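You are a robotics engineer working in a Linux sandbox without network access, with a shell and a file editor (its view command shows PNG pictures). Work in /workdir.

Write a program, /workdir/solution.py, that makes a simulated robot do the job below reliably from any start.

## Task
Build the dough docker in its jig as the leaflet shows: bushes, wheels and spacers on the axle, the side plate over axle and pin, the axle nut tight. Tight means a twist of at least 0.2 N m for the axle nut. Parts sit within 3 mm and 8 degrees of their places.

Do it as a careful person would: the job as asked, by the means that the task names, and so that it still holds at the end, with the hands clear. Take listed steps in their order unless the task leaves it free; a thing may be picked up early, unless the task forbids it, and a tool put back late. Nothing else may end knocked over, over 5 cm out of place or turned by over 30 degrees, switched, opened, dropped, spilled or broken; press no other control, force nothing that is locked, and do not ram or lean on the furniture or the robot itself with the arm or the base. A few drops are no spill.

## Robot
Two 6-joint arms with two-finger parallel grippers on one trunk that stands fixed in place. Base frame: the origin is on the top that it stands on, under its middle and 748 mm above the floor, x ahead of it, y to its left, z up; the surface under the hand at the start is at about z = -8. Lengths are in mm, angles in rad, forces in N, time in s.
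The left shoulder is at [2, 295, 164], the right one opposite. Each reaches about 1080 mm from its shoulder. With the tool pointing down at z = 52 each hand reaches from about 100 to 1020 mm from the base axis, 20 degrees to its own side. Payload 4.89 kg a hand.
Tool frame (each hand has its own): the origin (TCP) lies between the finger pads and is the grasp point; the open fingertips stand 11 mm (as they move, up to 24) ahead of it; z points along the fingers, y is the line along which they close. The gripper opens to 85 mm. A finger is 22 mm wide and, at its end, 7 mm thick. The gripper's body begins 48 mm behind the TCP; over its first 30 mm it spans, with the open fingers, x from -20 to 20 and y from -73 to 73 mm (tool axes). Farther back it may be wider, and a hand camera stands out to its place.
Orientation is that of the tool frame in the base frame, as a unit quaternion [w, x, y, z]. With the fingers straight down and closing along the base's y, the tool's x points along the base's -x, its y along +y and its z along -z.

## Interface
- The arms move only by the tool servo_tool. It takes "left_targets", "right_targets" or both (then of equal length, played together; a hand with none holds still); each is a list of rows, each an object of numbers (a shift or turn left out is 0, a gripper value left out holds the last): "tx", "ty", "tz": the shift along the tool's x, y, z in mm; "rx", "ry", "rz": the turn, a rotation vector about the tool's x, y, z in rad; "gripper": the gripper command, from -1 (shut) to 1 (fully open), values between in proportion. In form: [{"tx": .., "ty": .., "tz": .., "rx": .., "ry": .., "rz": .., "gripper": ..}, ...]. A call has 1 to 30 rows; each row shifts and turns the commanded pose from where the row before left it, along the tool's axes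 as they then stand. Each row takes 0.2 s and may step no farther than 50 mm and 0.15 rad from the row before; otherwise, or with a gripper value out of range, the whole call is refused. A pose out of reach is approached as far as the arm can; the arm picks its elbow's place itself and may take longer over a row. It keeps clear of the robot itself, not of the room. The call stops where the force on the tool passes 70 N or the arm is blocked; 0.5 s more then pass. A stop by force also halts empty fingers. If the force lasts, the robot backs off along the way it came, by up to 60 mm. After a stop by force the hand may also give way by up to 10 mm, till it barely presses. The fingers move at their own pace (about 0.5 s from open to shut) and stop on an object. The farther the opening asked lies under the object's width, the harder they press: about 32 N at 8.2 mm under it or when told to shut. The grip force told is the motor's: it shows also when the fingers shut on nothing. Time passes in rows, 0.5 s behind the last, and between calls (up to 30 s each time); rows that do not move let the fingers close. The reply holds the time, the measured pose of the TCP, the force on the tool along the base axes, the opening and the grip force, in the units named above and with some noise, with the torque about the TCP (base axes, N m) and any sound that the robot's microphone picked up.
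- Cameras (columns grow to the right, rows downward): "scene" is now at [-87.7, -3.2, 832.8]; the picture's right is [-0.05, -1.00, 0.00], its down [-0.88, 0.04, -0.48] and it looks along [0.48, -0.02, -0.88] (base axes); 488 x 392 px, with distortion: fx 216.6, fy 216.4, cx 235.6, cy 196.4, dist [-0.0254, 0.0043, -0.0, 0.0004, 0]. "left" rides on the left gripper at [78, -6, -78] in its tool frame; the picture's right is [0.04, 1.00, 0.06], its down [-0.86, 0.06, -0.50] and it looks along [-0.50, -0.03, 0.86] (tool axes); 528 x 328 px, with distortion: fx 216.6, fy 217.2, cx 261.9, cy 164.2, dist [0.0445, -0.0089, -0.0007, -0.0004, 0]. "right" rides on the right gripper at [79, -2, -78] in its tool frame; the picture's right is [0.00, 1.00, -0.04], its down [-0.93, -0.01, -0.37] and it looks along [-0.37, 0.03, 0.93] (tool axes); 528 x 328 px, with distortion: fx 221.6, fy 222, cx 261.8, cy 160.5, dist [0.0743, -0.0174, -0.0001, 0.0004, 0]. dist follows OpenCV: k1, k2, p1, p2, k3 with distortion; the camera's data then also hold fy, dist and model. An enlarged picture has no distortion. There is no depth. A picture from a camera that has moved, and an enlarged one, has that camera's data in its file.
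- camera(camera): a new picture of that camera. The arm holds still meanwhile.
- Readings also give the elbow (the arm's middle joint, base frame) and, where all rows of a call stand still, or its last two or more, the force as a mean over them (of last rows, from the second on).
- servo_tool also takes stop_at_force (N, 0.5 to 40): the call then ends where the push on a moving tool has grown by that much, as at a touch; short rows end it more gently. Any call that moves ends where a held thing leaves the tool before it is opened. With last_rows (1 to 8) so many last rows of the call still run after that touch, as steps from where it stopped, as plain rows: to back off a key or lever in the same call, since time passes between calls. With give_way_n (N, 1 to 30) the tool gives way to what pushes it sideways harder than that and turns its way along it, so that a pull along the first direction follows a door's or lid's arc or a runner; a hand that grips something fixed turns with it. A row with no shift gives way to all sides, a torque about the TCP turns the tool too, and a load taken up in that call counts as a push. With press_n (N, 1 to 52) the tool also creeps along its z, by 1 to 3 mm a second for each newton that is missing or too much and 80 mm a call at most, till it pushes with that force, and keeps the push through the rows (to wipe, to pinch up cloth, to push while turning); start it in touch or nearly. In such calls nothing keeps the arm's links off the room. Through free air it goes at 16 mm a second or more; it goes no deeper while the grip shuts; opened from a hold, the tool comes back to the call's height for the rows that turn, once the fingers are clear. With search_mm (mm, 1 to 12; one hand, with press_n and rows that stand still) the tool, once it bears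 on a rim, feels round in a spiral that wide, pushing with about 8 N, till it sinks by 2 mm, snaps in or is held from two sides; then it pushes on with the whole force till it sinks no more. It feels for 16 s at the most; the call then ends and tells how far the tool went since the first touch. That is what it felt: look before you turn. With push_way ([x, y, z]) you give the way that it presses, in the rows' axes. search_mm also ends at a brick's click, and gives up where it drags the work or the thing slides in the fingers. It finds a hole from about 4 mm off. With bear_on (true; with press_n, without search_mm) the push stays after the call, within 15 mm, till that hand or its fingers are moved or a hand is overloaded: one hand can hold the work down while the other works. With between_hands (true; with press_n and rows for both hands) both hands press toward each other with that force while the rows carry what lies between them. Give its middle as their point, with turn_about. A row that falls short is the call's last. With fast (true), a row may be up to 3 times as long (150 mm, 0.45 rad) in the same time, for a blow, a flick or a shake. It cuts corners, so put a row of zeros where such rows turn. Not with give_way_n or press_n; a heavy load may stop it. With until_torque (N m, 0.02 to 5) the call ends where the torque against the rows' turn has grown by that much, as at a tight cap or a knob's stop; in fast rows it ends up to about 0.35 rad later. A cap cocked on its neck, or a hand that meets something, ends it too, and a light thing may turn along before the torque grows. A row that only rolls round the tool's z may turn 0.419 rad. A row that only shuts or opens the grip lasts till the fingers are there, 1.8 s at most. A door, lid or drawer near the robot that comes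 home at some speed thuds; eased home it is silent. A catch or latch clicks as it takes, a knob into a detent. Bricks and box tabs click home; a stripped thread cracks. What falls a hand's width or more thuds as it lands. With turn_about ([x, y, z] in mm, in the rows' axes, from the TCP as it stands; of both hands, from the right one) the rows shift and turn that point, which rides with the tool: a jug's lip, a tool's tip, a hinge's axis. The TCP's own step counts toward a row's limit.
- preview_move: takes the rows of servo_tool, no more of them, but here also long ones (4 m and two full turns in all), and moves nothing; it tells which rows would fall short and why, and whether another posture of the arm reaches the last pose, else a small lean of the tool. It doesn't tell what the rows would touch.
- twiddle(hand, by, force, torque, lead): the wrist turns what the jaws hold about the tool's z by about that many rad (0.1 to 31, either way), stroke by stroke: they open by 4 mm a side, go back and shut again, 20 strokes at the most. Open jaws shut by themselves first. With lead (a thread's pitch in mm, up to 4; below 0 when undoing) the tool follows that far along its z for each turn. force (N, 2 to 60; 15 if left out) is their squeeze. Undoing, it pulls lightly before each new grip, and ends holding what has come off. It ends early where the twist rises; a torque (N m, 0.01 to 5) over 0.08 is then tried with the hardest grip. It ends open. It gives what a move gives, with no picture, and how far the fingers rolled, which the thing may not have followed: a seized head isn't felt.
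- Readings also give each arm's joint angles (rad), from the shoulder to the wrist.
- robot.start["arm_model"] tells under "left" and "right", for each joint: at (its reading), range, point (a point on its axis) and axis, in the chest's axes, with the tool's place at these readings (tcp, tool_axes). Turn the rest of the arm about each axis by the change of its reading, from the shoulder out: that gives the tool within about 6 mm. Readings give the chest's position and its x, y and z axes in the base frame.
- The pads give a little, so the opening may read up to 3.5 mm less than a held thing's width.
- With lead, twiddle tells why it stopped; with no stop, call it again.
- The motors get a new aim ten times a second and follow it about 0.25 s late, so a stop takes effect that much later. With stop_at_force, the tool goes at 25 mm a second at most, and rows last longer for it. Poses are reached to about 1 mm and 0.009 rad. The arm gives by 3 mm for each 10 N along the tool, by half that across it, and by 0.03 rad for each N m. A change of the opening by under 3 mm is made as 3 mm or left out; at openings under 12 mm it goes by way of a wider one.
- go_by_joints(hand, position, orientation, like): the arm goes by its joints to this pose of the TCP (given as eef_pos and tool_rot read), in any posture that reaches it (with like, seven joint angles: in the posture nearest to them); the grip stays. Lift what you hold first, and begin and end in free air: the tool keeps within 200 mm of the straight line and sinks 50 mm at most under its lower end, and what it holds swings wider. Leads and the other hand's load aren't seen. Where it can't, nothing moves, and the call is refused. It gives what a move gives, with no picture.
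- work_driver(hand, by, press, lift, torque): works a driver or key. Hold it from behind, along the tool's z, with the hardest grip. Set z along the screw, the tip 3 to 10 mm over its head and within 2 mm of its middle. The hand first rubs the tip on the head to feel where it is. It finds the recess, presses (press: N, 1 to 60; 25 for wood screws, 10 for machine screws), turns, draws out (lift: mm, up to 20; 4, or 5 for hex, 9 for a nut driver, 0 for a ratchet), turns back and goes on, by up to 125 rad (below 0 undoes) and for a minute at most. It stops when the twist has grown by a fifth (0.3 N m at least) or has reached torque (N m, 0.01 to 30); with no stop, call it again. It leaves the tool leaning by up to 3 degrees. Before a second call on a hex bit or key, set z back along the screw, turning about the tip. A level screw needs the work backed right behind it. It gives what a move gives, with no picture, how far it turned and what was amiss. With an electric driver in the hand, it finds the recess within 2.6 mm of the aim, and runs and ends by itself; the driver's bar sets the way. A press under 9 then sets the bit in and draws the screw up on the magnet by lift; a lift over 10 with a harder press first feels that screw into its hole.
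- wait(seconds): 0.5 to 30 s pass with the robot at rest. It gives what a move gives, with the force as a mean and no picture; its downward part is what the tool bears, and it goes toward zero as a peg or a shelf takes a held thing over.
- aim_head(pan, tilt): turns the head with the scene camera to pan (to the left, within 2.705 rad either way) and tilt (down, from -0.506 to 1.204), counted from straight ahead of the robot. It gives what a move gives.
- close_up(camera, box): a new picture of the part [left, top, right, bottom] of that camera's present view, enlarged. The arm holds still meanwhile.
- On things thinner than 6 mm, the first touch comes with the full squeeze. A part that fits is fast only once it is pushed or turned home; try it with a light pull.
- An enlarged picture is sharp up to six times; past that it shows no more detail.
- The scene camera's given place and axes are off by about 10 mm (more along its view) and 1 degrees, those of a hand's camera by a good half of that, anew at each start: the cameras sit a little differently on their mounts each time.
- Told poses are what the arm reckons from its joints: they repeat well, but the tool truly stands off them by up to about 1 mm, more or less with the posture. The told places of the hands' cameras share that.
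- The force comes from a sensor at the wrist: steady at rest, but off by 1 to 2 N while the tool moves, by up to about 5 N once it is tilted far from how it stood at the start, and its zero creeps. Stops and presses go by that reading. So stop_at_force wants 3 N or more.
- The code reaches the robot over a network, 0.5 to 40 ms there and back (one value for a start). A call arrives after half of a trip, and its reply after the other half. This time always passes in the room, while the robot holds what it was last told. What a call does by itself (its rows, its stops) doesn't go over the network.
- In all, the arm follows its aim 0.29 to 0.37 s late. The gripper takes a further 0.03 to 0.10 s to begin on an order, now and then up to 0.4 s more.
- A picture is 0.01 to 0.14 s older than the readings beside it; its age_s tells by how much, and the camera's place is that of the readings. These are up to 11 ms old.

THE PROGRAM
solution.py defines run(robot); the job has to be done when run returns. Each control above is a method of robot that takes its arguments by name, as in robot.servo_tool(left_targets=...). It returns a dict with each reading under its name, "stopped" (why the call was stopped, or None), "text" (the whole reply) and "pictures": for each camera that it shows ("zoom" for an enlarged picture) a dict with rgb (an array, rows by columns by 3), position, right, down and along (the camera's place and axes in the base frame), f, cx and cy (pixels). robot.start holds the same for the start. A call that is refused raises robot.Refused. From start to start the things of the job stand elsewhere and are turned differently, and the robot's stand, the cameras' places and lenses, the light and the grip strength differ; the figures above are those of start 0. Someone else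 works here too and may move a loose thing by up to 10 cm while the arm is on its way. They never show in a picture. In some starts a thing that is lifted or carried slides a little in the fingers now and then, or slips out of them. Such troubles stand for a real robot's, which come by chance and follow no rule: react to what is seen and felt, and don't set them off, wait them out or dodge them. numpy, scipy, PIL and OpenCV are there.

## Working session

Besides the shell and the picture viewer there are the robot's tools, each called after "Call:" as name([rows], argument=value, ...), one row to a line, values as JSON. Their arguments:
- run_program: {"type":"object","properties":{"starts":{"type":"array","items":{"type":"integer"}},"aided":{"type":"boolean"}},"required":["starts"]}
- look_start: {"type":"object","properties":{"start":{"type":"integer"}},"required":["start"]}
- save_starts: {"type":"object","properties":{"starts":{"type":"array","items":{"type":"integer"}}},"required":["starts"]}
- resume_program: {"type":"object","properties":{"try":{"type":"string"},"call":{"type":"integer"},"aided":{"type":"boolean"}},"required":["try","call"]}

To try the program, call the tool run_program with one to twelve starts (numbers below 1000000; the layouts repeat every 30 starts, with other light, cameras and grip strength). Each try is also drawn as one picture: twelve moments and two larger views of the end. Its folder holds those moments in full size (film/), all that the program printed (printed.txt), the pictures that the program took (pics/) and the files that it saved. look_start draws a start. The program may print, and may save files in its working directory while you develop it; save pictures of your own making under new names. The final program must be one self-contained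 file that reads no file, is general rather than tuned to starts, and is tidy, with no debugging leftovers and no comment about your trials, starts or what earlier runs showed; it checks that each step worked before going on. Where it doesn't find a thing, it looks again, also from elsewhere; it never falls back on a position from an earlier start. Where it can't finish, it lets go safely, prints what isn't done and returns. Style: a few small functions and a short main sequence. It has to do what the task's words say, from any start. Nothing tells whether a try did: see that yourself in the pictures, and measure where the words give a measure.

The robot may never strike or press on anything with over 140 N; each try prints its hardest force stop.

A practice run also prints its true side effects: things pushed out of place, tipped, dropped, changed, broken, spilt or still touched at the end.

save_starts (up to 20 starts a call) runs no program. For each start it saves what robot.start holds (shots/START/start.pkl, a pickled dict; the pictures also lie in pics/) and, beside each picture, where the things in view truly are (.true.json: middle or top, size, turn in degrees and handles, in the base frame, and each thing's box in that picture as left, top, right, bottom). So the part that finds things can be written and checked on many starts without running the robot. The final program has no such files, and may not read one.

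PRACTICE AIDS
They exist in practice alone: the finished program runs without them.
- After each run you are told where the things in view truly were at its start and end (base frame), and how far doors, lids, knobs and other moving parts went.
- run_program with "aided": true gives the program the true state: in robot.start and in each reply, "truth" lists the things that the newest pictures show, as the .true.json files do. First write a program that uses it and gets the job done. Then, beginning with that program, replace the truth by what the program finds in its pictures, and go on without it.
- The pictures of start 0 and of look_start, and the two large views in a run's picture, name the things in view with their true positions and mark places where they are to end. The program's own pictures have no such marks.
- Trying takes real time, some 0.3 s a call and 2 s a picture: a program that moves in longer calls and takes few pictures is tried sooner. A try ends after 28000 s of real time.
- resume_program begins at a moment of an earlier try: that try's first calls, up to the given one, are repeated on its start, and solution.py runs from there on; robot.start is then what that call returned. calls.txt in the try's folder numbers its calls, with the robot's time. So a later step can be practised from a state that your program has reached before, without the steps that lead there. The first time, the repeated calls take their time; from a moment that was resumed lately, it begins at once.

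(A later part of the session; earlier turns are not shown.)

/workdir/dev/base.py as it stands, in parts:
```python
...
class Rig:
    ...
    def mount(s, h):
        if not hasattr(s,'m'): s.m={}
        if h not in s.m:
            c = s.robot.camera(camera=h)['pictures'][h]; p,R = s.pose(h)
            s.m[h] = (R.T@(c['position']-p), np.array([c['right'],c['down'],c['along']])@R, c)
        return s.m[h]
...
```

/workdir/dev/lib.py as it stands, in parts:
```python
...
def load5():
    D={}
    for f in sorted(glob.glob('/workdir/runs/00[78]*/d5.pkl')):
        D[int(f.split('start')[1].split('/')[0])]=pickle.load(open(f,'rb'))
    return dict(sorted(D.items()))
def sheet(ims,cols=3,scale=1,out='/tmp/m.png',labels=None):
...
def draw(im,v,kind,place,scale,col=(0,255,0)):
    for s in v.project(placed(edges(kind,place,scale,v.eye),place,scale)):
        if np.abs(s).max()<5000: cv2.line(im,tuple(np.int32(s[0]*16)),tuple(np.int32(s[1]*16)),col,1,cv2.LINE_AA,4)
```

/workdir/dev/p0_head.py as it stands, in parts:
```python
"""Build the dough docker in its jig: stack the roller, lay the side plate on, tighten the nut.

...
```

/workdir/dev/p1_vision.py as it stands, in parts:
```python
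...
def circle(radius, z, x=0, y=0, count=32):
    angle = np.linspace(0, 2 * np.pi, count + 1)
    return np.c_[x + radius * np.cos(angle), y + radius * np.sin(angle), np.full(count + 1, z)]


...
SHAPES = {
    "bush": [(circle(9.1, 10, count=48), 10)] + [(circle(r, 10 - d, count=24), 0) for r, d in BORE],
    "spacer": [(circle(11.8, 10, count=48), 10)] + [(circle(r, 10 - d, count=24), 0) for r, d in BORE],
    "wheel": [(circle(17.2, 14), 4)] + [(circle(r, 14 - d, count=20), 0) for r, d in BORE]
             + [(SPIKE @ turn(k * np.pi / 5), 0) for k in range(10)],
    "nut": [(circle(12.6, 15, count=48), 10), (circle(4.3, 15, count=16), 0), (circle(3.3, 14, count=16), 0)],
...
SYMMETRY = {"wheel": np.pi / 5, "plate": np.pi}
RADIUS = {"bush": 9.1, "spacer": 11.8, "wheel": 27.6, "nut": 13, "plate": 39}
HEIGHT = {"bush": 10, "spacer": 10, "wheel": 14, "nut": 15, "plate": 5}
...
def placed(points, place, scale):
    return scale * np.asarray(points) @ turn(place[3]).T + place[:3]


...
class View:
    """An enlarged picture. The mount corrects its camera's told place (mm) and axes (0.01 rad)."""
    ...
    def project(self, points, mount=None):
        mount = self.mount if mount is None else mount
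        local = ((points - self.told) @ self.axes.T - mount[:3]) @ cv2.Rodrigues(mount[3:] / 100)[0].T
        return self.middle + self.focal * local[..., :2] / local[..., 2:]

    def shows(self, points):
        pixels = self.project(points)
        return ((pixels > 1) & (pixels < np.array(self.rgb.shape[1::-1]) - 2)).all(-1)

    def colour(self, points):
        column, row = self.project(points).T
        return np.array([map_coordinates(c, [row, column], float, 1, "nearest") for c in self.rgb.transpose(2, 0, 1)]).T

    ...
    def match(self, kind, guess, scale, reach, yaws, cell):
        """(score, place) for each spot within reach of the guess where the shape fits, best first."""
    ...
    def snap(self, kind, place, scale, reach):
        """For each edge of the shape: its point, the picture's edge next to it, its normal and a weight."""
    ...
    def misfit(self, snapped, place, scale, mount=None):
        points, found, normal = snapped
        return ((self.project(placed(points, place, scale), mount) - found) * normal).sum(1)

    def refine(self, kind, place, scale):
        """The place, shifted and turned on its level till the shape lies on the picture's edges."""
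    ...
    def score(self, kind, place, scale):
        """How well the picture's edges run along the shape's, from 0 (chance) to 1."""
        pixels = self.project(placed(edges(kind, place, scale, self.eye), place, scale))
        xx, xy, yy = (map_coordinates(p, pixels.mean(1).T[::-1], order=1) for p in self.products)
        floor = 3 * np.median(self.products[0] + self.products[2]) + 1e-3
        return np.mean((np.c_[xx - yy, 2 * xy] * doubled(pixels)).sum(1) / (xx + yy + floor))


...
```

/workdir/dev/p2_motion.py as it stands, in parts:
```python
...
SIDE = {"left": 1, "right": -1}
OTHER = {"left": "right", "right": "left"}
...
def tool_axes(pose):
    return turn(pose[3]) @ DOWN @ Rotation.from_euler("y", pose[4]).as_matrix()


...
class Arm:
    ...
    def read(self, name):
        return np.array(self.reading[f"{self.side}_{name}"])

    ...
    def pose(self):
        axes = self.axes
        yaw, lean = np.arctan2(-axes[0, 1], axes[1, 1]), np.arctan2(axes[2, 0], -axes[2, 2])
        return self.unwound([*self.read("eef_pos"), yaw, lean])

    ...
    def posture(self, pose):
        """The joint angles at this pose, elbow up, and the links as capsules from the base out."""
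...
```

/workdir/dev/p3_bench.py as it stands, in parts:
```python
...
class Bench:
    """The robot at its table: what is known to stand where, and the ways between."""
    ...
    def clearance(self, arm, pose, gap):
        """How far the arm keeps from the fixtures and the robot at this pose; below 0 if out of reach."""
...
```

View /tmp/m.png

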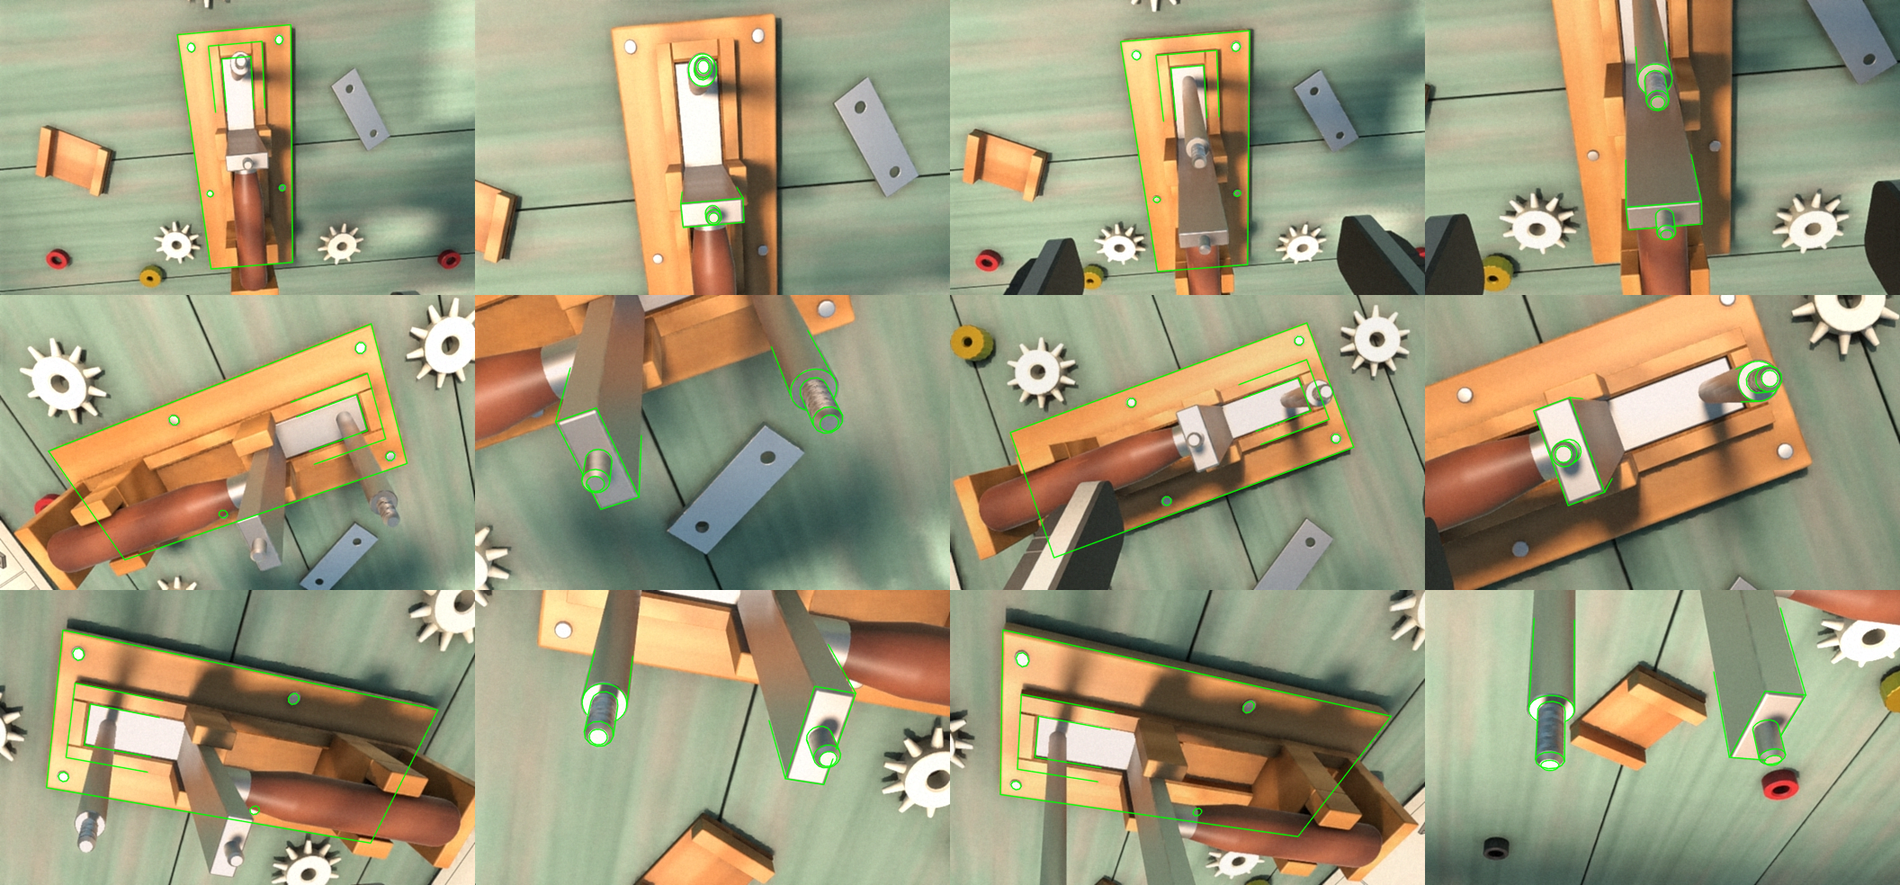

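```bash
cd /workdir && cat > /tmp/a.py <<'E'
exec(open('/workdir/dev/lib.py').read())
D=load5()
def calibrate(mount,jig,scale,sightings):
    spread=np.array([6,6,6,1.2,1.2,1.2, 30,30,8,0.1, 0.04, 1,1,0.01])
    prior=np.r_[np.zeros(6),jig,scale,0,0,0]
    def unpack(x):
        x=prior+x*spread
        return x[:6],{'jig':x[6:10],'frame':x[6:10]+[x[11],x[12],0,x[13]]},x[10]
    def res(x):
        m,pl,sc=unpack(x)
        return np.concatenate([v.misfit(sn,pl[k],sc,m) for (v,k),sn in zip(sightings,snaps)]+[np.repeat(x*reach/3,16)])
    x=np.zeros(14)
    for search,reach in ((50,5),(0,4),(20,4),(0,3),(8,3),(0,2),(0,1.5),(0,1.5)):
        m,pl,sc=unpack(x); mount[:]=m
        snaps=[v.snap(k,v.match(k,pl[k],sc,search,pl[k][3]+np.linspace(-1,1,9)*search/600,{'jig':1.2,'frame':0.5}[k])[0][1] if search else pl[k],sc,reach) for v,k in sightings]
        x=least_squares(res,x,loss='soft_l1' if search else 'cauchy',f_scale=reach/2).x
    m,pl,sc=unpack(x); mount[:]=m
    return pl,sc,np.median(abs(res(x)))
CAL={}
use=eval(sys.argv[1])
for s,d in D.items():
    if not d['fix']: continue
    P=dict(d['pics'])
    v=View(P[('wide',)],np.zeros(6))
    j0=v.match('jig',np.array([260,0,-5.,0]),0.97,240,np.arange(-0.8,0.81,0.025),2.0)[0][1]
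    for h in SIDE:
        t=time.time()
        m=np.zeros(6)
        S=[(View(p,m),tag[0]) for tag,p in d['pics'] if tag[-1]==h]
        pl,scale,med=calibrate(m,j0,0.97,[x for i,x in enumerate(S) if i//2 in use])
        print(s,h,'t%.1f'%(time.time()-t),'m',m.round(1),'err',((pl['frame']-d['fix']['jig'][0])*[1,1,1,100]).round(1),'play',((pl['frame']-pl['jig'])[[0,1,3]]*[1,1,100]).round(1),'sc %.3f %.3f top %.1f'%(scale,d['fix']['jig'][1],pl['jig'][2]+scale*167.5), 'score',np.array([v.score(k,pl[k],scale) for v,k in S]).reshape(-1,2).min(0))
        CAL[s,h]=(m,pl,scale)
pickle.dump(CAL,open('/workdir/dev/cal5.pkl','wb'))
E
python3 /tmp/a.py "(0,1,3,5)"; python3 /tmp/a.py "range(6)"
```

```text
1 left t1.0 m [ 5.   4.5  0.2 -1.3 -0.3  0.9] err [ 1.   0.5 -1.8 -0.8] play [-0.3  0.4  0.2] sc 0.960 0.965 top 156.9 score [0.41 0.32]
1 right t1.0 m [ 1.7  0.5 -9.6  0.4  0.   1.2] err [ 0.7  0.4 -0.5  0.1] play [-0.6 -0.4 -0.1] sc 0.963 0.965 top 158.8 score [0.61 0.52]
2 left t1.1 m [ 1.9  1.8 -7.  -0.7  0.  -0.7] err [ 1.3  0.  -3.1 -0.1] play [-0.7  1.3 -0.2] sc 0.969 0.955 top 154.2 score [0.41 0.25]
2 right t1.0 m [ 1.   8.4 -1.7 -0.1  0.1  0.3] err [-0.5 -0.4  0.7  0.5] play [ 0.1 -0.  -0.3] sc 0.954 0.955 top 155.5 score [0.61 0.41]
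3 left t1.0 m [ 0.7  1.1 -3.5  0.3  0.1  0. ] err [-0.3 -0.7 -2.   0. ] play [0.1 0.5 0. ] sc 0.987 0.985 top 159.4 score [0.54 0.46]
3 right t1.0 m [-0.4  5.2  0.6  0.1 -0.1  0.3] err [-0.  -0.4 -1.1 -0.2] play [ 0.  -0.5 -0.1] sc 0.988 0.985 top 160.3 score [0.59 0.62]
4 left t1.1 m [-1.9 -3.7  0.  -0.2  0.4  0.8] err [-1.  -0.9 -0.5  0.9] play [0.1 0.3 0.1] sc 0.978 0.975 top 161.3 score [0.53 0.69]
4 right t1.0 m [-2.   7.7  4.3  0.4 -0.7  1.1] err [-0.4 -1.2  0.3  0.5] play [ 0.1 -0.4 -0.2] sc 0.973 0.975 top 161.2 score [0.61 0.5 ]
5 left t1.0 m [ 0.   4.  -7.1  0.4  0.5  0.4] err [ 0.1 -0.1  1.1 -0.5] play [0.5 0.7 0.2] sc 0.985 1.000 top 161.1 score [0.58 0.5 ]
5 right t1.0 m [ -2.4  -1.8 -13.6   0.5   0.4   0.3] err [-0.2  0.5  0.2 -0.4] play [ 0.3 -0.  -0.2] sc 0.994 1.000 top 161.6 score [0.62 0.67]
6 left t1.2 m [-9.1  1.1 -5.1 -1.  -0.3 -0.1] err [ 0.7 -0.3  0.  -0.6] play [-0.1  0.6 -0.2] sc 0.945 0.945 top 150.2 score [0.6  0.71]
6 right t1.2 m [ 1.3  9.7  3.5 -0.6 -0.1  0. ] err [ 0.3 -0.6  0.1 -0.1] play [-0.   0.2 -0.1] sc 0.938 0.945 top 149.2 score [0.63 0.72]
7 left t1.1 m [ 2.  -0.6  3.7 -0.5 -0.4  0.5] err [ 0.9 -0.4 -0.9  0. ] play [0.  0.1 0.3] sc 0.994 0.995 top 165.6 score [0.56 0.53]
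7 right t1.1 m [-2.   3.2 -0.8 -0.6 -0.5  1.9] err [-0.1 -0.9  0.8 -0.1] play [ 0.2 -0.6 -0.2] sc 0.995 0.995 top 167.4 score [0.58 0.28]
9 left t1.1 m [ 0.2  3.2  6.1  0.1  0.  -0.7] err [ 0.4 -0.  -0.   0.1] play [0.1 0.4 0.1] sc 0.960 0.960 top 157.7 score [0.58 0.57]
9 right t1.1 m [-0.9  4.2 -5.3 -0.1 -0.9  0.3] err [ 0.1 -0.1 -0.7  0.2] play [ 0.2 -0.  -0.3] sc 0.960 0.960 top 157.2 score [0.6 0.6]
10 left t1.0 m [ 4.6 -1.1 -1.2  1.  -0.3  0.7] err [ 1.1 -0.6  0.1  1.1] play [0.  0.3 0.1] sc 0.939 0.945 top 157.4 score [0.62 0.68]
10 right t1.0 m [-3.2 -0.5  4.3  0.7 -1.1  1.2] err [ 0.2 -0.2  0.5  1.1] play [ 0.3 -0.4 -0.1] sc 0.939 0.945 top 157.7 score [0.61 0.54]
11 left t1.0 m [-0.4  2.  -1.1  0.2  1.1 -0.2] err [ 0.   1.  -0.  -0.6] play [-0.   0.2  0. ] sc 0.990 0.990 top 160.9 score [0.59 0.66]
11 right t1.0 m [ 1.5 -0.3 -0.9  0.1  1.   1.2] err [ 0.4  1.  -0.7 -0.4] play [-0.  -0.6  0.2] sc 0.993 0.990 top 160.6 score [0.6  0.64]
30 left t1.1 m [-6.2  4.7 -5.9  1.4 -0.3 -0.6] err [ 0.2 -0.1 -0.3  0.4] play [0.2 0.3 0.1] sc 0.963 0.965 top 153.0 score [0.58 0.45]
30 right t1.0 m [-1.2 -1.6 -1.7 -0.4 -0.4  0.4] err [0.1 0.3 0.9 0. ] play [ 0.3 -0.2 -0. ] sc 0.962 0.965 top 154.1 score [0.61 0.63]
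1 left t1.5 m [ 5.7  5.  -1.7 -1.2 -0.2  0.4] err [ 1.1  1.1 -1.3 -1.2] play [-0.3  0.1  0.2] sc 0.963 0.965 top 158.0 score [0.38 0.42]
1 right t1.6 m [  1.9   0.4 -10.    0.5   0.2   1.2] err [ 0.6  0.3 -0.1  0. ] play [-0.4 -0.1 -0.2] sc 0.964 0.965 top 159.3 score [0.61 0.61]
2 left t1.8 m [  1.3  -0.8 -13.7   0.7  -0.6  -0.3] err [ 0.2 -0.  -1.7 -0.1] play [-0.6  0.2 -0.4] sc 0.961 0.955 top 154.2 score [0.39 0.5 ]
2 right t1.6 m [ 1.5  8.1 -1.  -0.1  0.2  0.2] err [-0.5 -0.   0.1  0.4] play [ 0.   0.  -0.3] sc 0.954 0.955 top 154.9 score [0.61 0.57]
3 left t1.5 m [ 0.9  1.1 -3.9  0.4  0.1 -0.2] err [-0.2 -0.4 -1.  -0. ] play [-0.1  0.3  0.1] sc 0.985 0.985 top 159.9 score [0.54 0.65]
3 right t1.5 m [-0.2  5.1  0.5  0.2  0.   0.3] err [-0.1 -0.4 -1.1 -0.2] play [ 0.  -0.4 -0.1] sc 0.988 0.985 top 160.3 score [0.6  0.65]
4 left t1.6 m [-2.  -3.7 -0.2 -0.2  0.4  0.7] err [-1.  -0.9 -0.1  1. ] play [0.  0.1 0.1] sc 0.977 0.975 top 161.5 score [0.53 0.73]
4 right t1.6 m [-1.8  7.5  4.2  0.5 -0.7  1.2] err [-0.3 -1.2  0.2  0.6] play [-0.  -0.2 -0.3] sc 0.973 0.975 top 161.2 score [0.61 0.54]
5 left t1.5 m [ 0.5  4.5 -7.4  0.3  0.6  0.3] err [ 0.3  0.3  1.6 -0.9] play [ 0.6  0.7 -0. ] sc 0.985 1.000 top 161.7 score [0.58 0.63]
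5 right t1.6 m [ -2.3  -1.8 -13.5   0.5   0.5   0.2] err [-0.2  0.5  0.1 -0.4] play [ 0.3 -0.  -0.1] sc 0.994 1.000 top 161.6 score [0.62 0.68]
6 left t1.9 m [-8.6  1.2 -5.6 -1.  -0.2 -0. ] err [ 0.6 -0.2 -0.1 -0.4] play [-0.1  0.8 -0.1] sc 0.946 0.945 top 150.4 score [0.6  0.65]
6 right t1.8 m [ 1.4  9.6  3.4 -0.6 -0.1 -0.1] err [ 0.2 -0.5 -0.1 -0.1] play [-0.1  0.2 -0.1] sc 0.939 0.945 top 149.2 score [0.63 0.73]
7 left t1.7 m [ 2.7 -0.3  3.3 -0.5 -0.2  0.3] err [ 1.   0.  -0.2 -0.1] play [-0.1  0.2  0.3] sc 0.992 0.995 top 166.0 score [0.56 0.69]
7 right t1.6 m [-1.5  2.9  0.2 -0.6 -0.4  1.6] err [-0.2 -0.3 -0.3 -0.4] play [ 0.5 -0.6 -0.2] sc 0.996 0.995 top 166.5 score [0.6  0.47]
9 left t1.6 m [ 0.2  3.3  6.   0.1 -0.  -0.8] err [0.4 0.1 0.4 0.1] play [-0.   0.3  0.2] sc 0.959 0.960 top 158.0 score [0.58 0.61]
9 right t1.6 m [-0.9  4.1 -5.4 -0.  -0.9  0.3] err [ 0.1 -0.1 -0.2  0.3] play [ 0.1  0.1 -0.2] sc 0.959 0.960 top 157.5 score [0.61 0.6 ]
10 left t1.5 m [ 4.8 -0.8 -1.6  0.9 -0.3  0.7] err [ 1.  -0.5  0.3  1.1] play [-0.   0.3  0.1] sc 0.940 0.945 top 157.7 score [0.61 0.67]
10 right t1.5 m [-2.9 -0.7  4.6  0.8 -1.   1.2] err [ 0.3 -0.   0.1  1.2] play [ 0.2 -0.3 -0. ] sc 0.939 0.945 top 157.4 score [0.61 0.65]
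11 left t1.5 m [-0.4  2.  -1.2  0.2  1.  -0.2] err [ 0.1  1.1  0.4 -0.7] play [ 0.1  0.2 -0.1] sc 0.989 0.990 top 161.0 score [0.58 0.67]
11 right t1.5 m [ 1.5 -0.4 -0.6  0.1  1.   1.2] err [ 0.5  1.1 -0.8 -0.4] play [-0.  -0.6  0.1] sc 0.992 0.990 top 160.4 score [0.6  0.64]
30 left t1.5 m [-5.9  4.8 -6.3  1.5 -0.3 -0.8] err [0.5 0.2 0.8 0.3] play [0.2 0.2 0.1] sc 0.960 0.965 top 153.7 score [0.58 0.7 ]
30 right t1.5 m [-1.1 -1.6 -1.7 -0.4 -0.4  0.4] err [0.2 0.3 0.9 0.1] play [ 0.3 -0.1 -0. ] sc 0.961 0.965 top 154.0 score [0.61 0.6 ]
```

```bash
cd /workdir && cat > /tmp/b.py <<'E'
exec(open('/workdir/dev/lib.py').read())
D=load5(); CAL=pickle.load(open('/workdir/dev/cal5.pkl','rb'))
s,h=int(sys.argv[1]),sys.argv[2]
m,pl,scale=CAL[s,h]; ims=[];lab=[]
for tag,p in D[s]['pics']:
    if tag[-1]==h:
        v=View(p,m); im=v.rgb.copy(); draw(im,v,tag[0],pl[tag[0]],scale); ims.append(im); lab.append('%.2f f%.0f age %s'%(v.score(tag[0],pl[tag[0]],scale),p['f'],p.get('age_s')))
sheet(ims,4,0.9,labels=lab)
E
python3 /tmp/b.py 2 left
```

```text
(no output)
```

View /tmp/m.png

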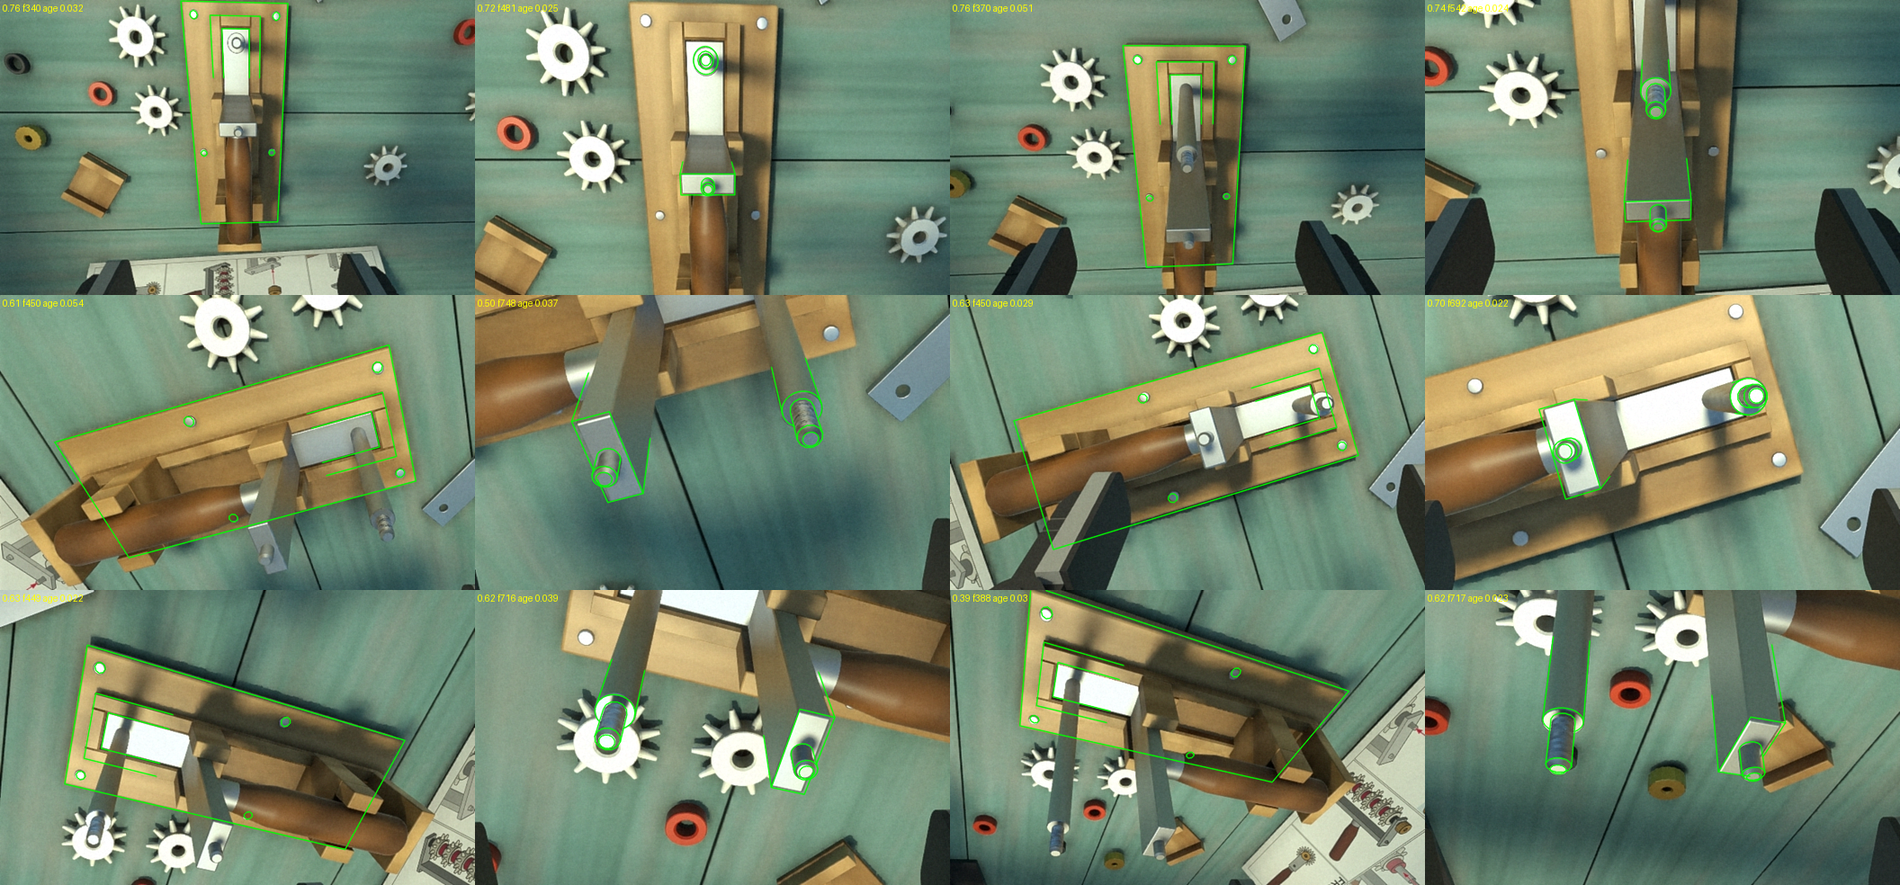

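```bash
cd /workdir && cat > /tmp/a.py <<'E'
exec(open('/workdir/dev/lib.py').read())
import json
D=load5(); CAL=pickle.load(open('/workdir/dev/cal5.pkl','rb'))
NAME={'end bush':'bush','pin wheel':'wheel','spacer ring':'spacer','side plate':'plate','axle nut':'nut'}
def calibrate(mount,jig,scale,sightings,spread):
    prior=np.r_[np.zeros(6),jig,scale,0,0,0]
    def unpack(x):
        x=prior+x*spread
        return x[:6],{'jig':x[6:10],'frame':x[6:10]+[x[11],x[12],0,x[13]]},x[10]
    def res(x):
        m,pl,sc=unpack(x)
        return np.concatenate([v.misfit(sn,pl[k],sc,m) for (v,k),sn in zip(sightings,snaps)]+[np.repeat(x*reach/3,16)])
    x=np.zeros(14)
    for search,reach in ((50,5),(0,4),(20,4),(0,3),(8,3),(0,2),(0,1.5),(0,1.5)):
        m,pl,sc=unpack(x); mount[:]=m
        snaps=[v.snap(k,v.match(k,pl[k],sc,search,pl[k][3]+np.linspace(-1,1,9)*search/600,{'jig':1.2,'frame':0.5}[k])[0][1] if search else pl[k],sc,reach) for v,k in sightings]
        x=least_squares(res,x,loss='soft_l1' if search else 'cauchy',f_scale=reach/2).x
    m,pl,sc=unpack(x); mount[:]=m
    return pl,sc,np.median(abs(res(x)))
ROWS=[];SM={}
for s,d in D.items():
    if not d['fix']: continue
    P=dict(d['pics']); _,pl,scale=CAL[s,'right']; jig=pl['jig']
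    m=np.zeros(6); v=View(P[('jig','scene')],m)
    calibrate(m,jig,scale,[(v,'jig')],np.r_[8,8,14,1.2,1.2,1.2,np.zeros(8)]); SM[s]=m
    T={(NAME[t['name']],*t['centre'][:2]):t for tt in d['truth'] if tt for t in tt if t['name'] in NAME}
    t0=time.time(); errs=[]; seen=set()
    for i,(tag,p) in enumerate(d['pics']):
        if tag[0]!='cell': continue
        v=View(p,m)
        for kind in RADIUS:
            yaws=np.arange(0,SYMMETRY.get(kind,0.01),0.08)
            for r,pl in v.match(kind,np.array([tag[1],tag[2],jig[2],0.]),scale,140,yaws,0.8):
                if r<0.25: continue
                pl=v.refine(kind,pl,scale); sc=v.score(kind,pl,scale)
                near=min(T,key=lambda k:np.hypot(k[1]-pl[0],k[2]-pl[1])); e=np.hypot(near[1]-pl[0],near[2]-pl[1])
                ok=near[0]==kind and e<20
                if ok: errs.append(e); seen.add(near)
                ROWS.append(dict(s=s,i=i,kind=kind,r=r,sc=sc,pl=pl,ok=ok,near=near,e=e))
    print(s,m,'t%.1f'%(time.time()-t0),'n',len(T),'err med %.1f max %.1f'%(np.median(errs),max(errs)),'missed',set(T)-seen,'tilts',{t['tilt'] for t in T.values()})
pickle.dump((ROWS,SM),open('/workdir/dev/rows5.pkl','wb'))
for kind in RADIUS:
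    for ok in (True,False):
        R=np.array([(r['r'],r['sc']) for r in ROWS if r['kind']==kind and r['ok']==ok]).reshape(-1,2)
        if len(R): print(kind,ok,len(R),np.percentile(R,[0,5,25,50,75,95,100],axis=0).T.round(2).tolist())
E
python3 /tmp/a.py
```

```text
1 [-2.08 -0.02  1.77  0.45  0.2   1.89] t21.3 n 13 err med 2.9 max 16.8 missed set() tilts {0}
2 [ 2.07  3.74 -2.5   1.3   0.16  2.24] t20.8 n 13 err med 1.5 max 7.9 missed set() tilts {0}
3 [-4.63  3.03  8.39  1.73  0.08 -0.67] t20.7 n 13 err med 0.8 max 19.3 missed set() tilts {0}
4 [ 5.47 -8.8  18.82  0.18 -1.04 -0.82] t20.0 n 13 err med 1.0 max 18.0 missed set() tilts {0}
5 [-1.06  2.6   1.28  2.15 -0.42 -1.1 ] t20.1 n 13 err med 2.0 max 9.3 missed set() tilts {0}
6 [ 0.79 -4.69 18.81 -0.51  1.38  0.4 ] t20.4 n 13 err med 1.7 max 9.3 missed set() tilts {0}
7 [ 0.25 -0.81 -7.92  0.28 -0.79 -0.02] t21.0 n 13 err med 2.0 max 11.8 missed set() tilts {0}
9 [  8.88   3.32 -11.96   1.81  -0.96   0.18] t20.2 n 13 err med 1.5 max 10.0 missed {('spacer', 519.0, -91.0)} tilts {0}
10 [  1.93   1.59 -14.44   0.05  -0.2    0.67] t19.4 n 13 err med 1.3 max 14.4 missed set() tilts {0}
11 [ 2.12 -6.73 -6.87  0.36 -2.28  1.28] t19.2 n 13 err med 1.1 max 10.4 missed set() tilts {0}
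30 [  1.17  -4.3  -11.56  -0.15  -0.67  -0.3 ] t18.5 n 13 err med 1.8 max 13.4 missed set() tilts {0}
bush True 49 [[0.28, 0.53, 0.73, 0.77, 0.8, 0.84, 0.89], [0.26, 0.62, 0.74, 0.79, 0.83, 0.89, 0.89]]
bush False 2022 [[0.25, 0.26, 0.3, 0.36, 0.42, 0.66, 0.89], [0.11, 0.21, 0.27, 0.33, 0.4, 0.64, 0.91]]
spacer True 98 [[0.25, 0.51, 0.89, 0.93, 0.94, 0.95, 0.96], [0.23, 0.5, 0.9, 0.93, 0.94, 0.95, 0.96]]
spacer False 1624 [[0.25, 0.26, 0.29, 0.32, 0.36, 0.52, 0.83], [0.08, 0.21, 0.25, 0.29, 0.35, 0.52, 0.87]]
wheel True 119 [[0.26, 0.65, 0.74, 0.78, 0.81, 0.83, 0.84], [0.49, 0.69, 0.77, 0.79, 0.8, 0.81, 0.83]]
wheel False 194 [[0.25, 0.25, 0.26, 0.3, 0.34, 0.38, 0.39], [0.12, 0.17, 0.22, 0.27, 0.31, 0.34, 0.36]]
nut True 47 [[0.28, 0.38, 0.52, 0.87, 0.9, 0.95, 0.96], [0.26, 0.29, 0.44, 0.88, 0.91, 0.95, 0.96]]
nut False 1897 [[0.25, 0.26, 0.28, 0.32, 0.39, 0.71, 0.91], [0.02, 0.21, 0.26, 0.3, 0.37, 0.68, 0.89]]
plate True 47 [[0.27, 0.31, 0.4, 0.83, 0.91, 0.94, 0.94], [0.22, 0.27, 0.34, 0.87, 0.93, 0.94, 0.94]]
plate False 2322 [[0.25, 0.28, 0.34, 0.37, 0.42, 0.49, 0.62], [0.14, 0.25, 0.3, 0.34, 0.38, 0.45, 0.58]]
```

```bash
cd /workdir && cat > /tmp/b.py <<'E'
exec(open('/workdir/dev/lib.py').read())
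D=load5(); CAL=pickle.load(open('/workdir/dev/cal5.pkl','rb')); ROWS,SM=pickle.load(open('/workdir/dev/rows5.pkl','rb'))
FACE={'bush':8,'spacer':9.4,'wheel':12,'nut':8.5,'plate':9}
V={}
ims=[];lab=[]
for r in ROWS:
    if r['sc']<0.5: continue
    k=(r['s'],r['i'])
    if k not in V: V[k]=View(D[r['s']]['pics'][r['i']][1],SM[r['s']])
    v=V[k]; sc=CAL[r['s'],'right'][2]; kind=r['kind']
    c=np.median(v.colour(placed(circle(FACE[kind],HEIGHT[kind]),r['pl'],sc)),0)+5
    b=np.median(v.colour(placed(circle(RADIUS[kind]+10,0),r['pl'],sc)),0)+5
    r['f']=np.log([c[0]/c[1],c[1]/c[2],c.sum()/b.sum()]); r['c']=c
    r['in']=v.shows(placed(SHAPES[kind][0][0],r['pl'],sc)).mean()
for kind in RADIUS:
    for ok in (True,False):
        R=[r for r in ROWS if r['kind']==kind and r['ok']==ok and 'f' in r]
        if ok: print(kind,len(R),np.percentile([np.r_[r['sc'],r['f']] for r in R],[0,5,50,95,100],axis=0).T.round(2).tolist())
        else:
            R=[r for r in R if r['e']>25]
            print(' false away from parts',len(R),[(round(r['sc'],2),*r['f'].round(1).tolist()) for r in sorted(R,key=lambda r:-r['sc'])[:8]])
        for r in sorted(R,key=lambda r:r['sc']*(1 if ok else -1))[:7]:
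            v=V[r['s'],r['i']]; u=v.project(r['pl'][:3]); im=cv2.getRectSubPix(v.rgb,(130,130),tuple(map(float,u))); ims.append(im); lab.append('%s %s %.2f s%d'%(kind,'T' if ok else 'F',r['sc'],r['s']))
sheet(ims,14,1,labels=lab)
E
python3 /tmp/b.py | sed 's/np.float64//g'
```

```text
bush 48 [[0.55, 0.62, 0.79, 0.89, 0.89], [-0.3, -0.22, -0.06, 0.07, 0.09], [-0.18, -0.07, 0.03, 0.14, 0.17], [-1.46, -1.4, -0.63, -0.34, -0.28]]
 false away from parts 27 [((0.63), -0.1, -0.0, -0.2), ((0.62), 0.0, 0.2, -0.1), ((0.61), -0.0, 0.0, -0.3), ((0.59), 0.0, 0.3, -0.7), ((0.57), 0.0, 0.2, -0.5), ((0.57), -0.1, 0.0, -0.2), ((0.55), -0.0, 0.1, -0.2), ((0.54), -0.1, 0.0, -0.3)]
spacer 93 [[0.5, 0.78, 0.93, 0.95, 0.96], [0.11, 0.72, 1.03, 1.3, 1.51], [-0.13, -0.03, 0.32, 0.85, 1.01], [-1.01, -0.49, -0.24, 0.02, 0.11]]
 false away from parts 0 []
wheel 117 [[0.65, 0.69, 0.79, 0.81, 0.83], [-0.12, -0.09, -0.0, 0.04, 0.07], [-0.03, -0.0, 0.07, 0.15, 0.18], [0.15, 0.3, 0.55, 0.7, 0.8]]
 false away from parts 0 []
nut 27 [[0.78, 0.87, 0.9, 0.96, 0.96], [-0.07, -0.04, 0.14, 0.29, 0.31], [0.32, 0.35, 0.72, 1.25, 1.36], [-0.2, -0.09, 0.2, 0.74, 0.77]]
 false away from parts 42 [((0.62), -0.1, 0.0, 0.3), ((0.61), -0.0, -0.0, 0.5), ((0.61), -0.1, -0.0, 0.4), ((0.61), 0.0, 0.1, 0.3), ((0.61), -0.1, -0.0, 0.4), ((0.6), 0.0, 0.1, 0.4), ((0.6), 0.1, 0.0, 0.1), ((0.6), 0.0, 0.1, 0.4)]
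plate 24 [[0.87, 0.88, 0.93, 0.94, 0.94], [-0.12, -0.08, 0.02, 0.05, 0.08], [-0.03, -0.02, 0.06, 0.09, 0.19], [-0.1, -0.06, 0.26, 0.56, 0.57]]
 false away from parts 38 [((0.58), 0.3, 0.5, -0.0), ((0.56), 0.2, 0.5, 0.0), ((0.56), 0.2, 0.3, 0.1), ((0.56), 0.3, 0.5, -0.0), ((0.55), 0.3, 0.5, -0.2), ((0.55), -0.0, 0.1, -0.2), ((0.55), 0.1, 0.3, 0.2), ((0.55), 0.3, 0.5, -0.0)]
```

View /tmp/m.png

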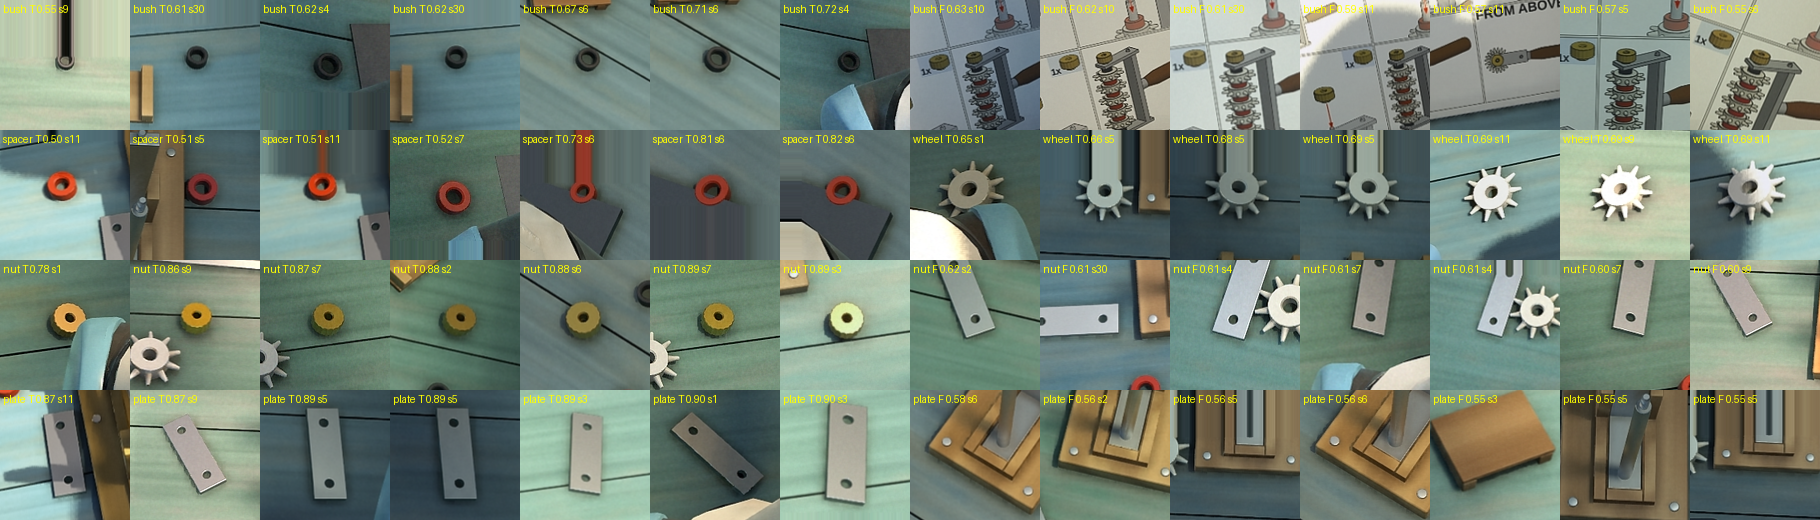

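```bash
cd /workdir && cat >> dev/lib.py <<'E'
import types
def fake_bench(start):
    return Bench(types.SimpleNamespace(start=start))
def setpose(arm,pose):
    arm.reading={arm.side+'_eef_pos':np.array(pose[:3],float),arm.side+'_tool_rot':np.roll(Rotation.from_matrix(tool_axes(pose)).as_quat(),1),arm.side+'_finger_gap':85,arm.side+'_grasp_force':0}
E
cat > /tmp/a.py <<'E'
exec(open('/workdir/dev/lib.py').read())
D=load5(); d=D[30]
b=fake_bench(d['start']); L,R=b.arms['left'],b.arms['right']; print(L.base,R.base)
parks=[(500,400,400,0),(440,160,420,0),(330,700,400,0.7),(100,850,400,1.3),(-100,850,400,1.8)]
for p in parks: print(p,R.posture(np.array([p[0],-p[1],p[2],-p[3],0]))[0])
def best(arm,x,y,leans,pk):
    o=b.arms[OTHER[arm.side]]; s=SIDE[o.side]; setpose(o,[pk[0],s*pk[1],pk[2],s*pk[3],0])
    m=-100
    for l in leans:
        for yaw in np.arange(0,6.28,0.52):
            c=b.clearance(arm,np.array([x,y,18,yaw,l]),38)
            if c>m: m=max(m,min(c,b.clearance(arm,np.array([x,y,90,yaw,l]),38)))
            if m>8: return m
    return m
ys=np.arange(0,-620,-30)
print('     ',' '.join('%3d'%(-y) for y in ys))
for x in range(330,-70,-30):
    row=[]
    for y in ys:
        if np.hypot(x-R.base[0],y-R.base[1])<100 or np.hypot(x,y)<60: row.append('  #'); continue
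        for name,arm,leans,pk in [('  R',R,[0],0),('  L',L,[0],0),(' L1',L,[0],1),(' L2',L,[0],2),(' L3',L,[0],3),(' L4',L,[0],4),(' r/',R,[.3,-.3,.6],0),(' l/',L,[.3,-.3,.6],0),('l/3',L,[.3,-.3,.6],3)]:
            if best(arm,x,y,leans,parks[pk])>3: row.append(name); break
        else: row.append('  .')
    print('%4d '%x,' '.join(row),flush=True)
E
time python3 /tmp/a.py
```

```text
[ 60.1 420.  163.9] [  60.1 -420.   163.9]
(500, 400, 400, 0) [-0.26 -0.16  1.58  1.42  1.57 -0.26]
(440, 160, 420, 0) [ 0.3  -0.1   1.48  1.38  1.57  0.3 ]
(330, 700, 400, 0.7) [-1.16 -0.29  1.68  1.39  1.57 -0.46]
(100, 850, 400, 1.3) [-1.79 -0.18  1.6   1.42  1.57 -0.49]
(-100, 850, 400, 1.8) [-2.22 -0.12  1.54  1.43  1.57 -0.42]
        0  30  60  90 120 150 180 210 240 270 300 330 360 390 420 450 480 510 540 570 600
 330    R   R   R   R   R   R   R   R   R   R   R   R   R   R   R   R   R   R   R   R   R
 300    R   R   R   R   R   R   R   R   R   R   R   L   L   L   L  r/  r/  r/   R   R   R
 270    R   R   R   R   R   R   R   R   R   L   L   L   L   L   L  r/  r/  r/  r/  r/   R
 240    R   R   R   R   R   R   R   R   L   L   L   L   L  r/  r/  r/  r/  r/  r/  r/  r/
 210    R   R   R   R   R   R   R  L1  L1  L1  L1  L1  r/  r/  r/  r/  r/  r/  r/  r/  r/
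 180    R   R   R   R   R   R   R  L1  L1  L1  L1  r/  r/  r/   .  r/  r/  r/  r/  r/  r/
 150    R   R   R   R   R   R  L1  L1  L1  L1  L3  r/   .   #   #   #   .  r/  r/  r/  r/
 120    R   R   R   R   R   R  L1  L2  L3  L3  r/   .   #   #   #   #   #   .  r/  r/  r/
  90    .  r/  r/   R   R   R  L2  L2  L3  L3  r/   #   #   #   #   #   #   #  r/  r/  r/
  60    .   .   .  r/   R   R  r/  L2  L2  L2 l/3   #   #   #   #   #   #   #   .  r/  r/
  30    #   #   .  r/   R   R  r/  L2  L2  L2  r/   #   #   #   #   #   #   #   .  r/  r/
   0    #   #   .   .   R   R  r/  L2  L2  L2  r/   .   #   #   #   #   #   .   .  r/  r/
 -30    #   #   .  r/   R   R  r/   L  L2  L2  L2  r/   .   #   #   #   .   .   .  r/  r/
 -60    .   .   .  r/   R   R   R   L   L   L  L2  r/  r/   .   .   .   .   .   .   .   .
real	0m11.203s
user	0m11.218s
sys	0m0.176s
```

```bash
cd /workdir && cat > /tmp/b.py <<'E'
exec(open('/workdir/dev/lib.py').read())
D=load5()
sheet([d['start']['pictures']['scene']['rgb'] for d in D.values()],4,1,labels=list(D))
E
python3 /tmp/b.py
```

```text
(no output)
```

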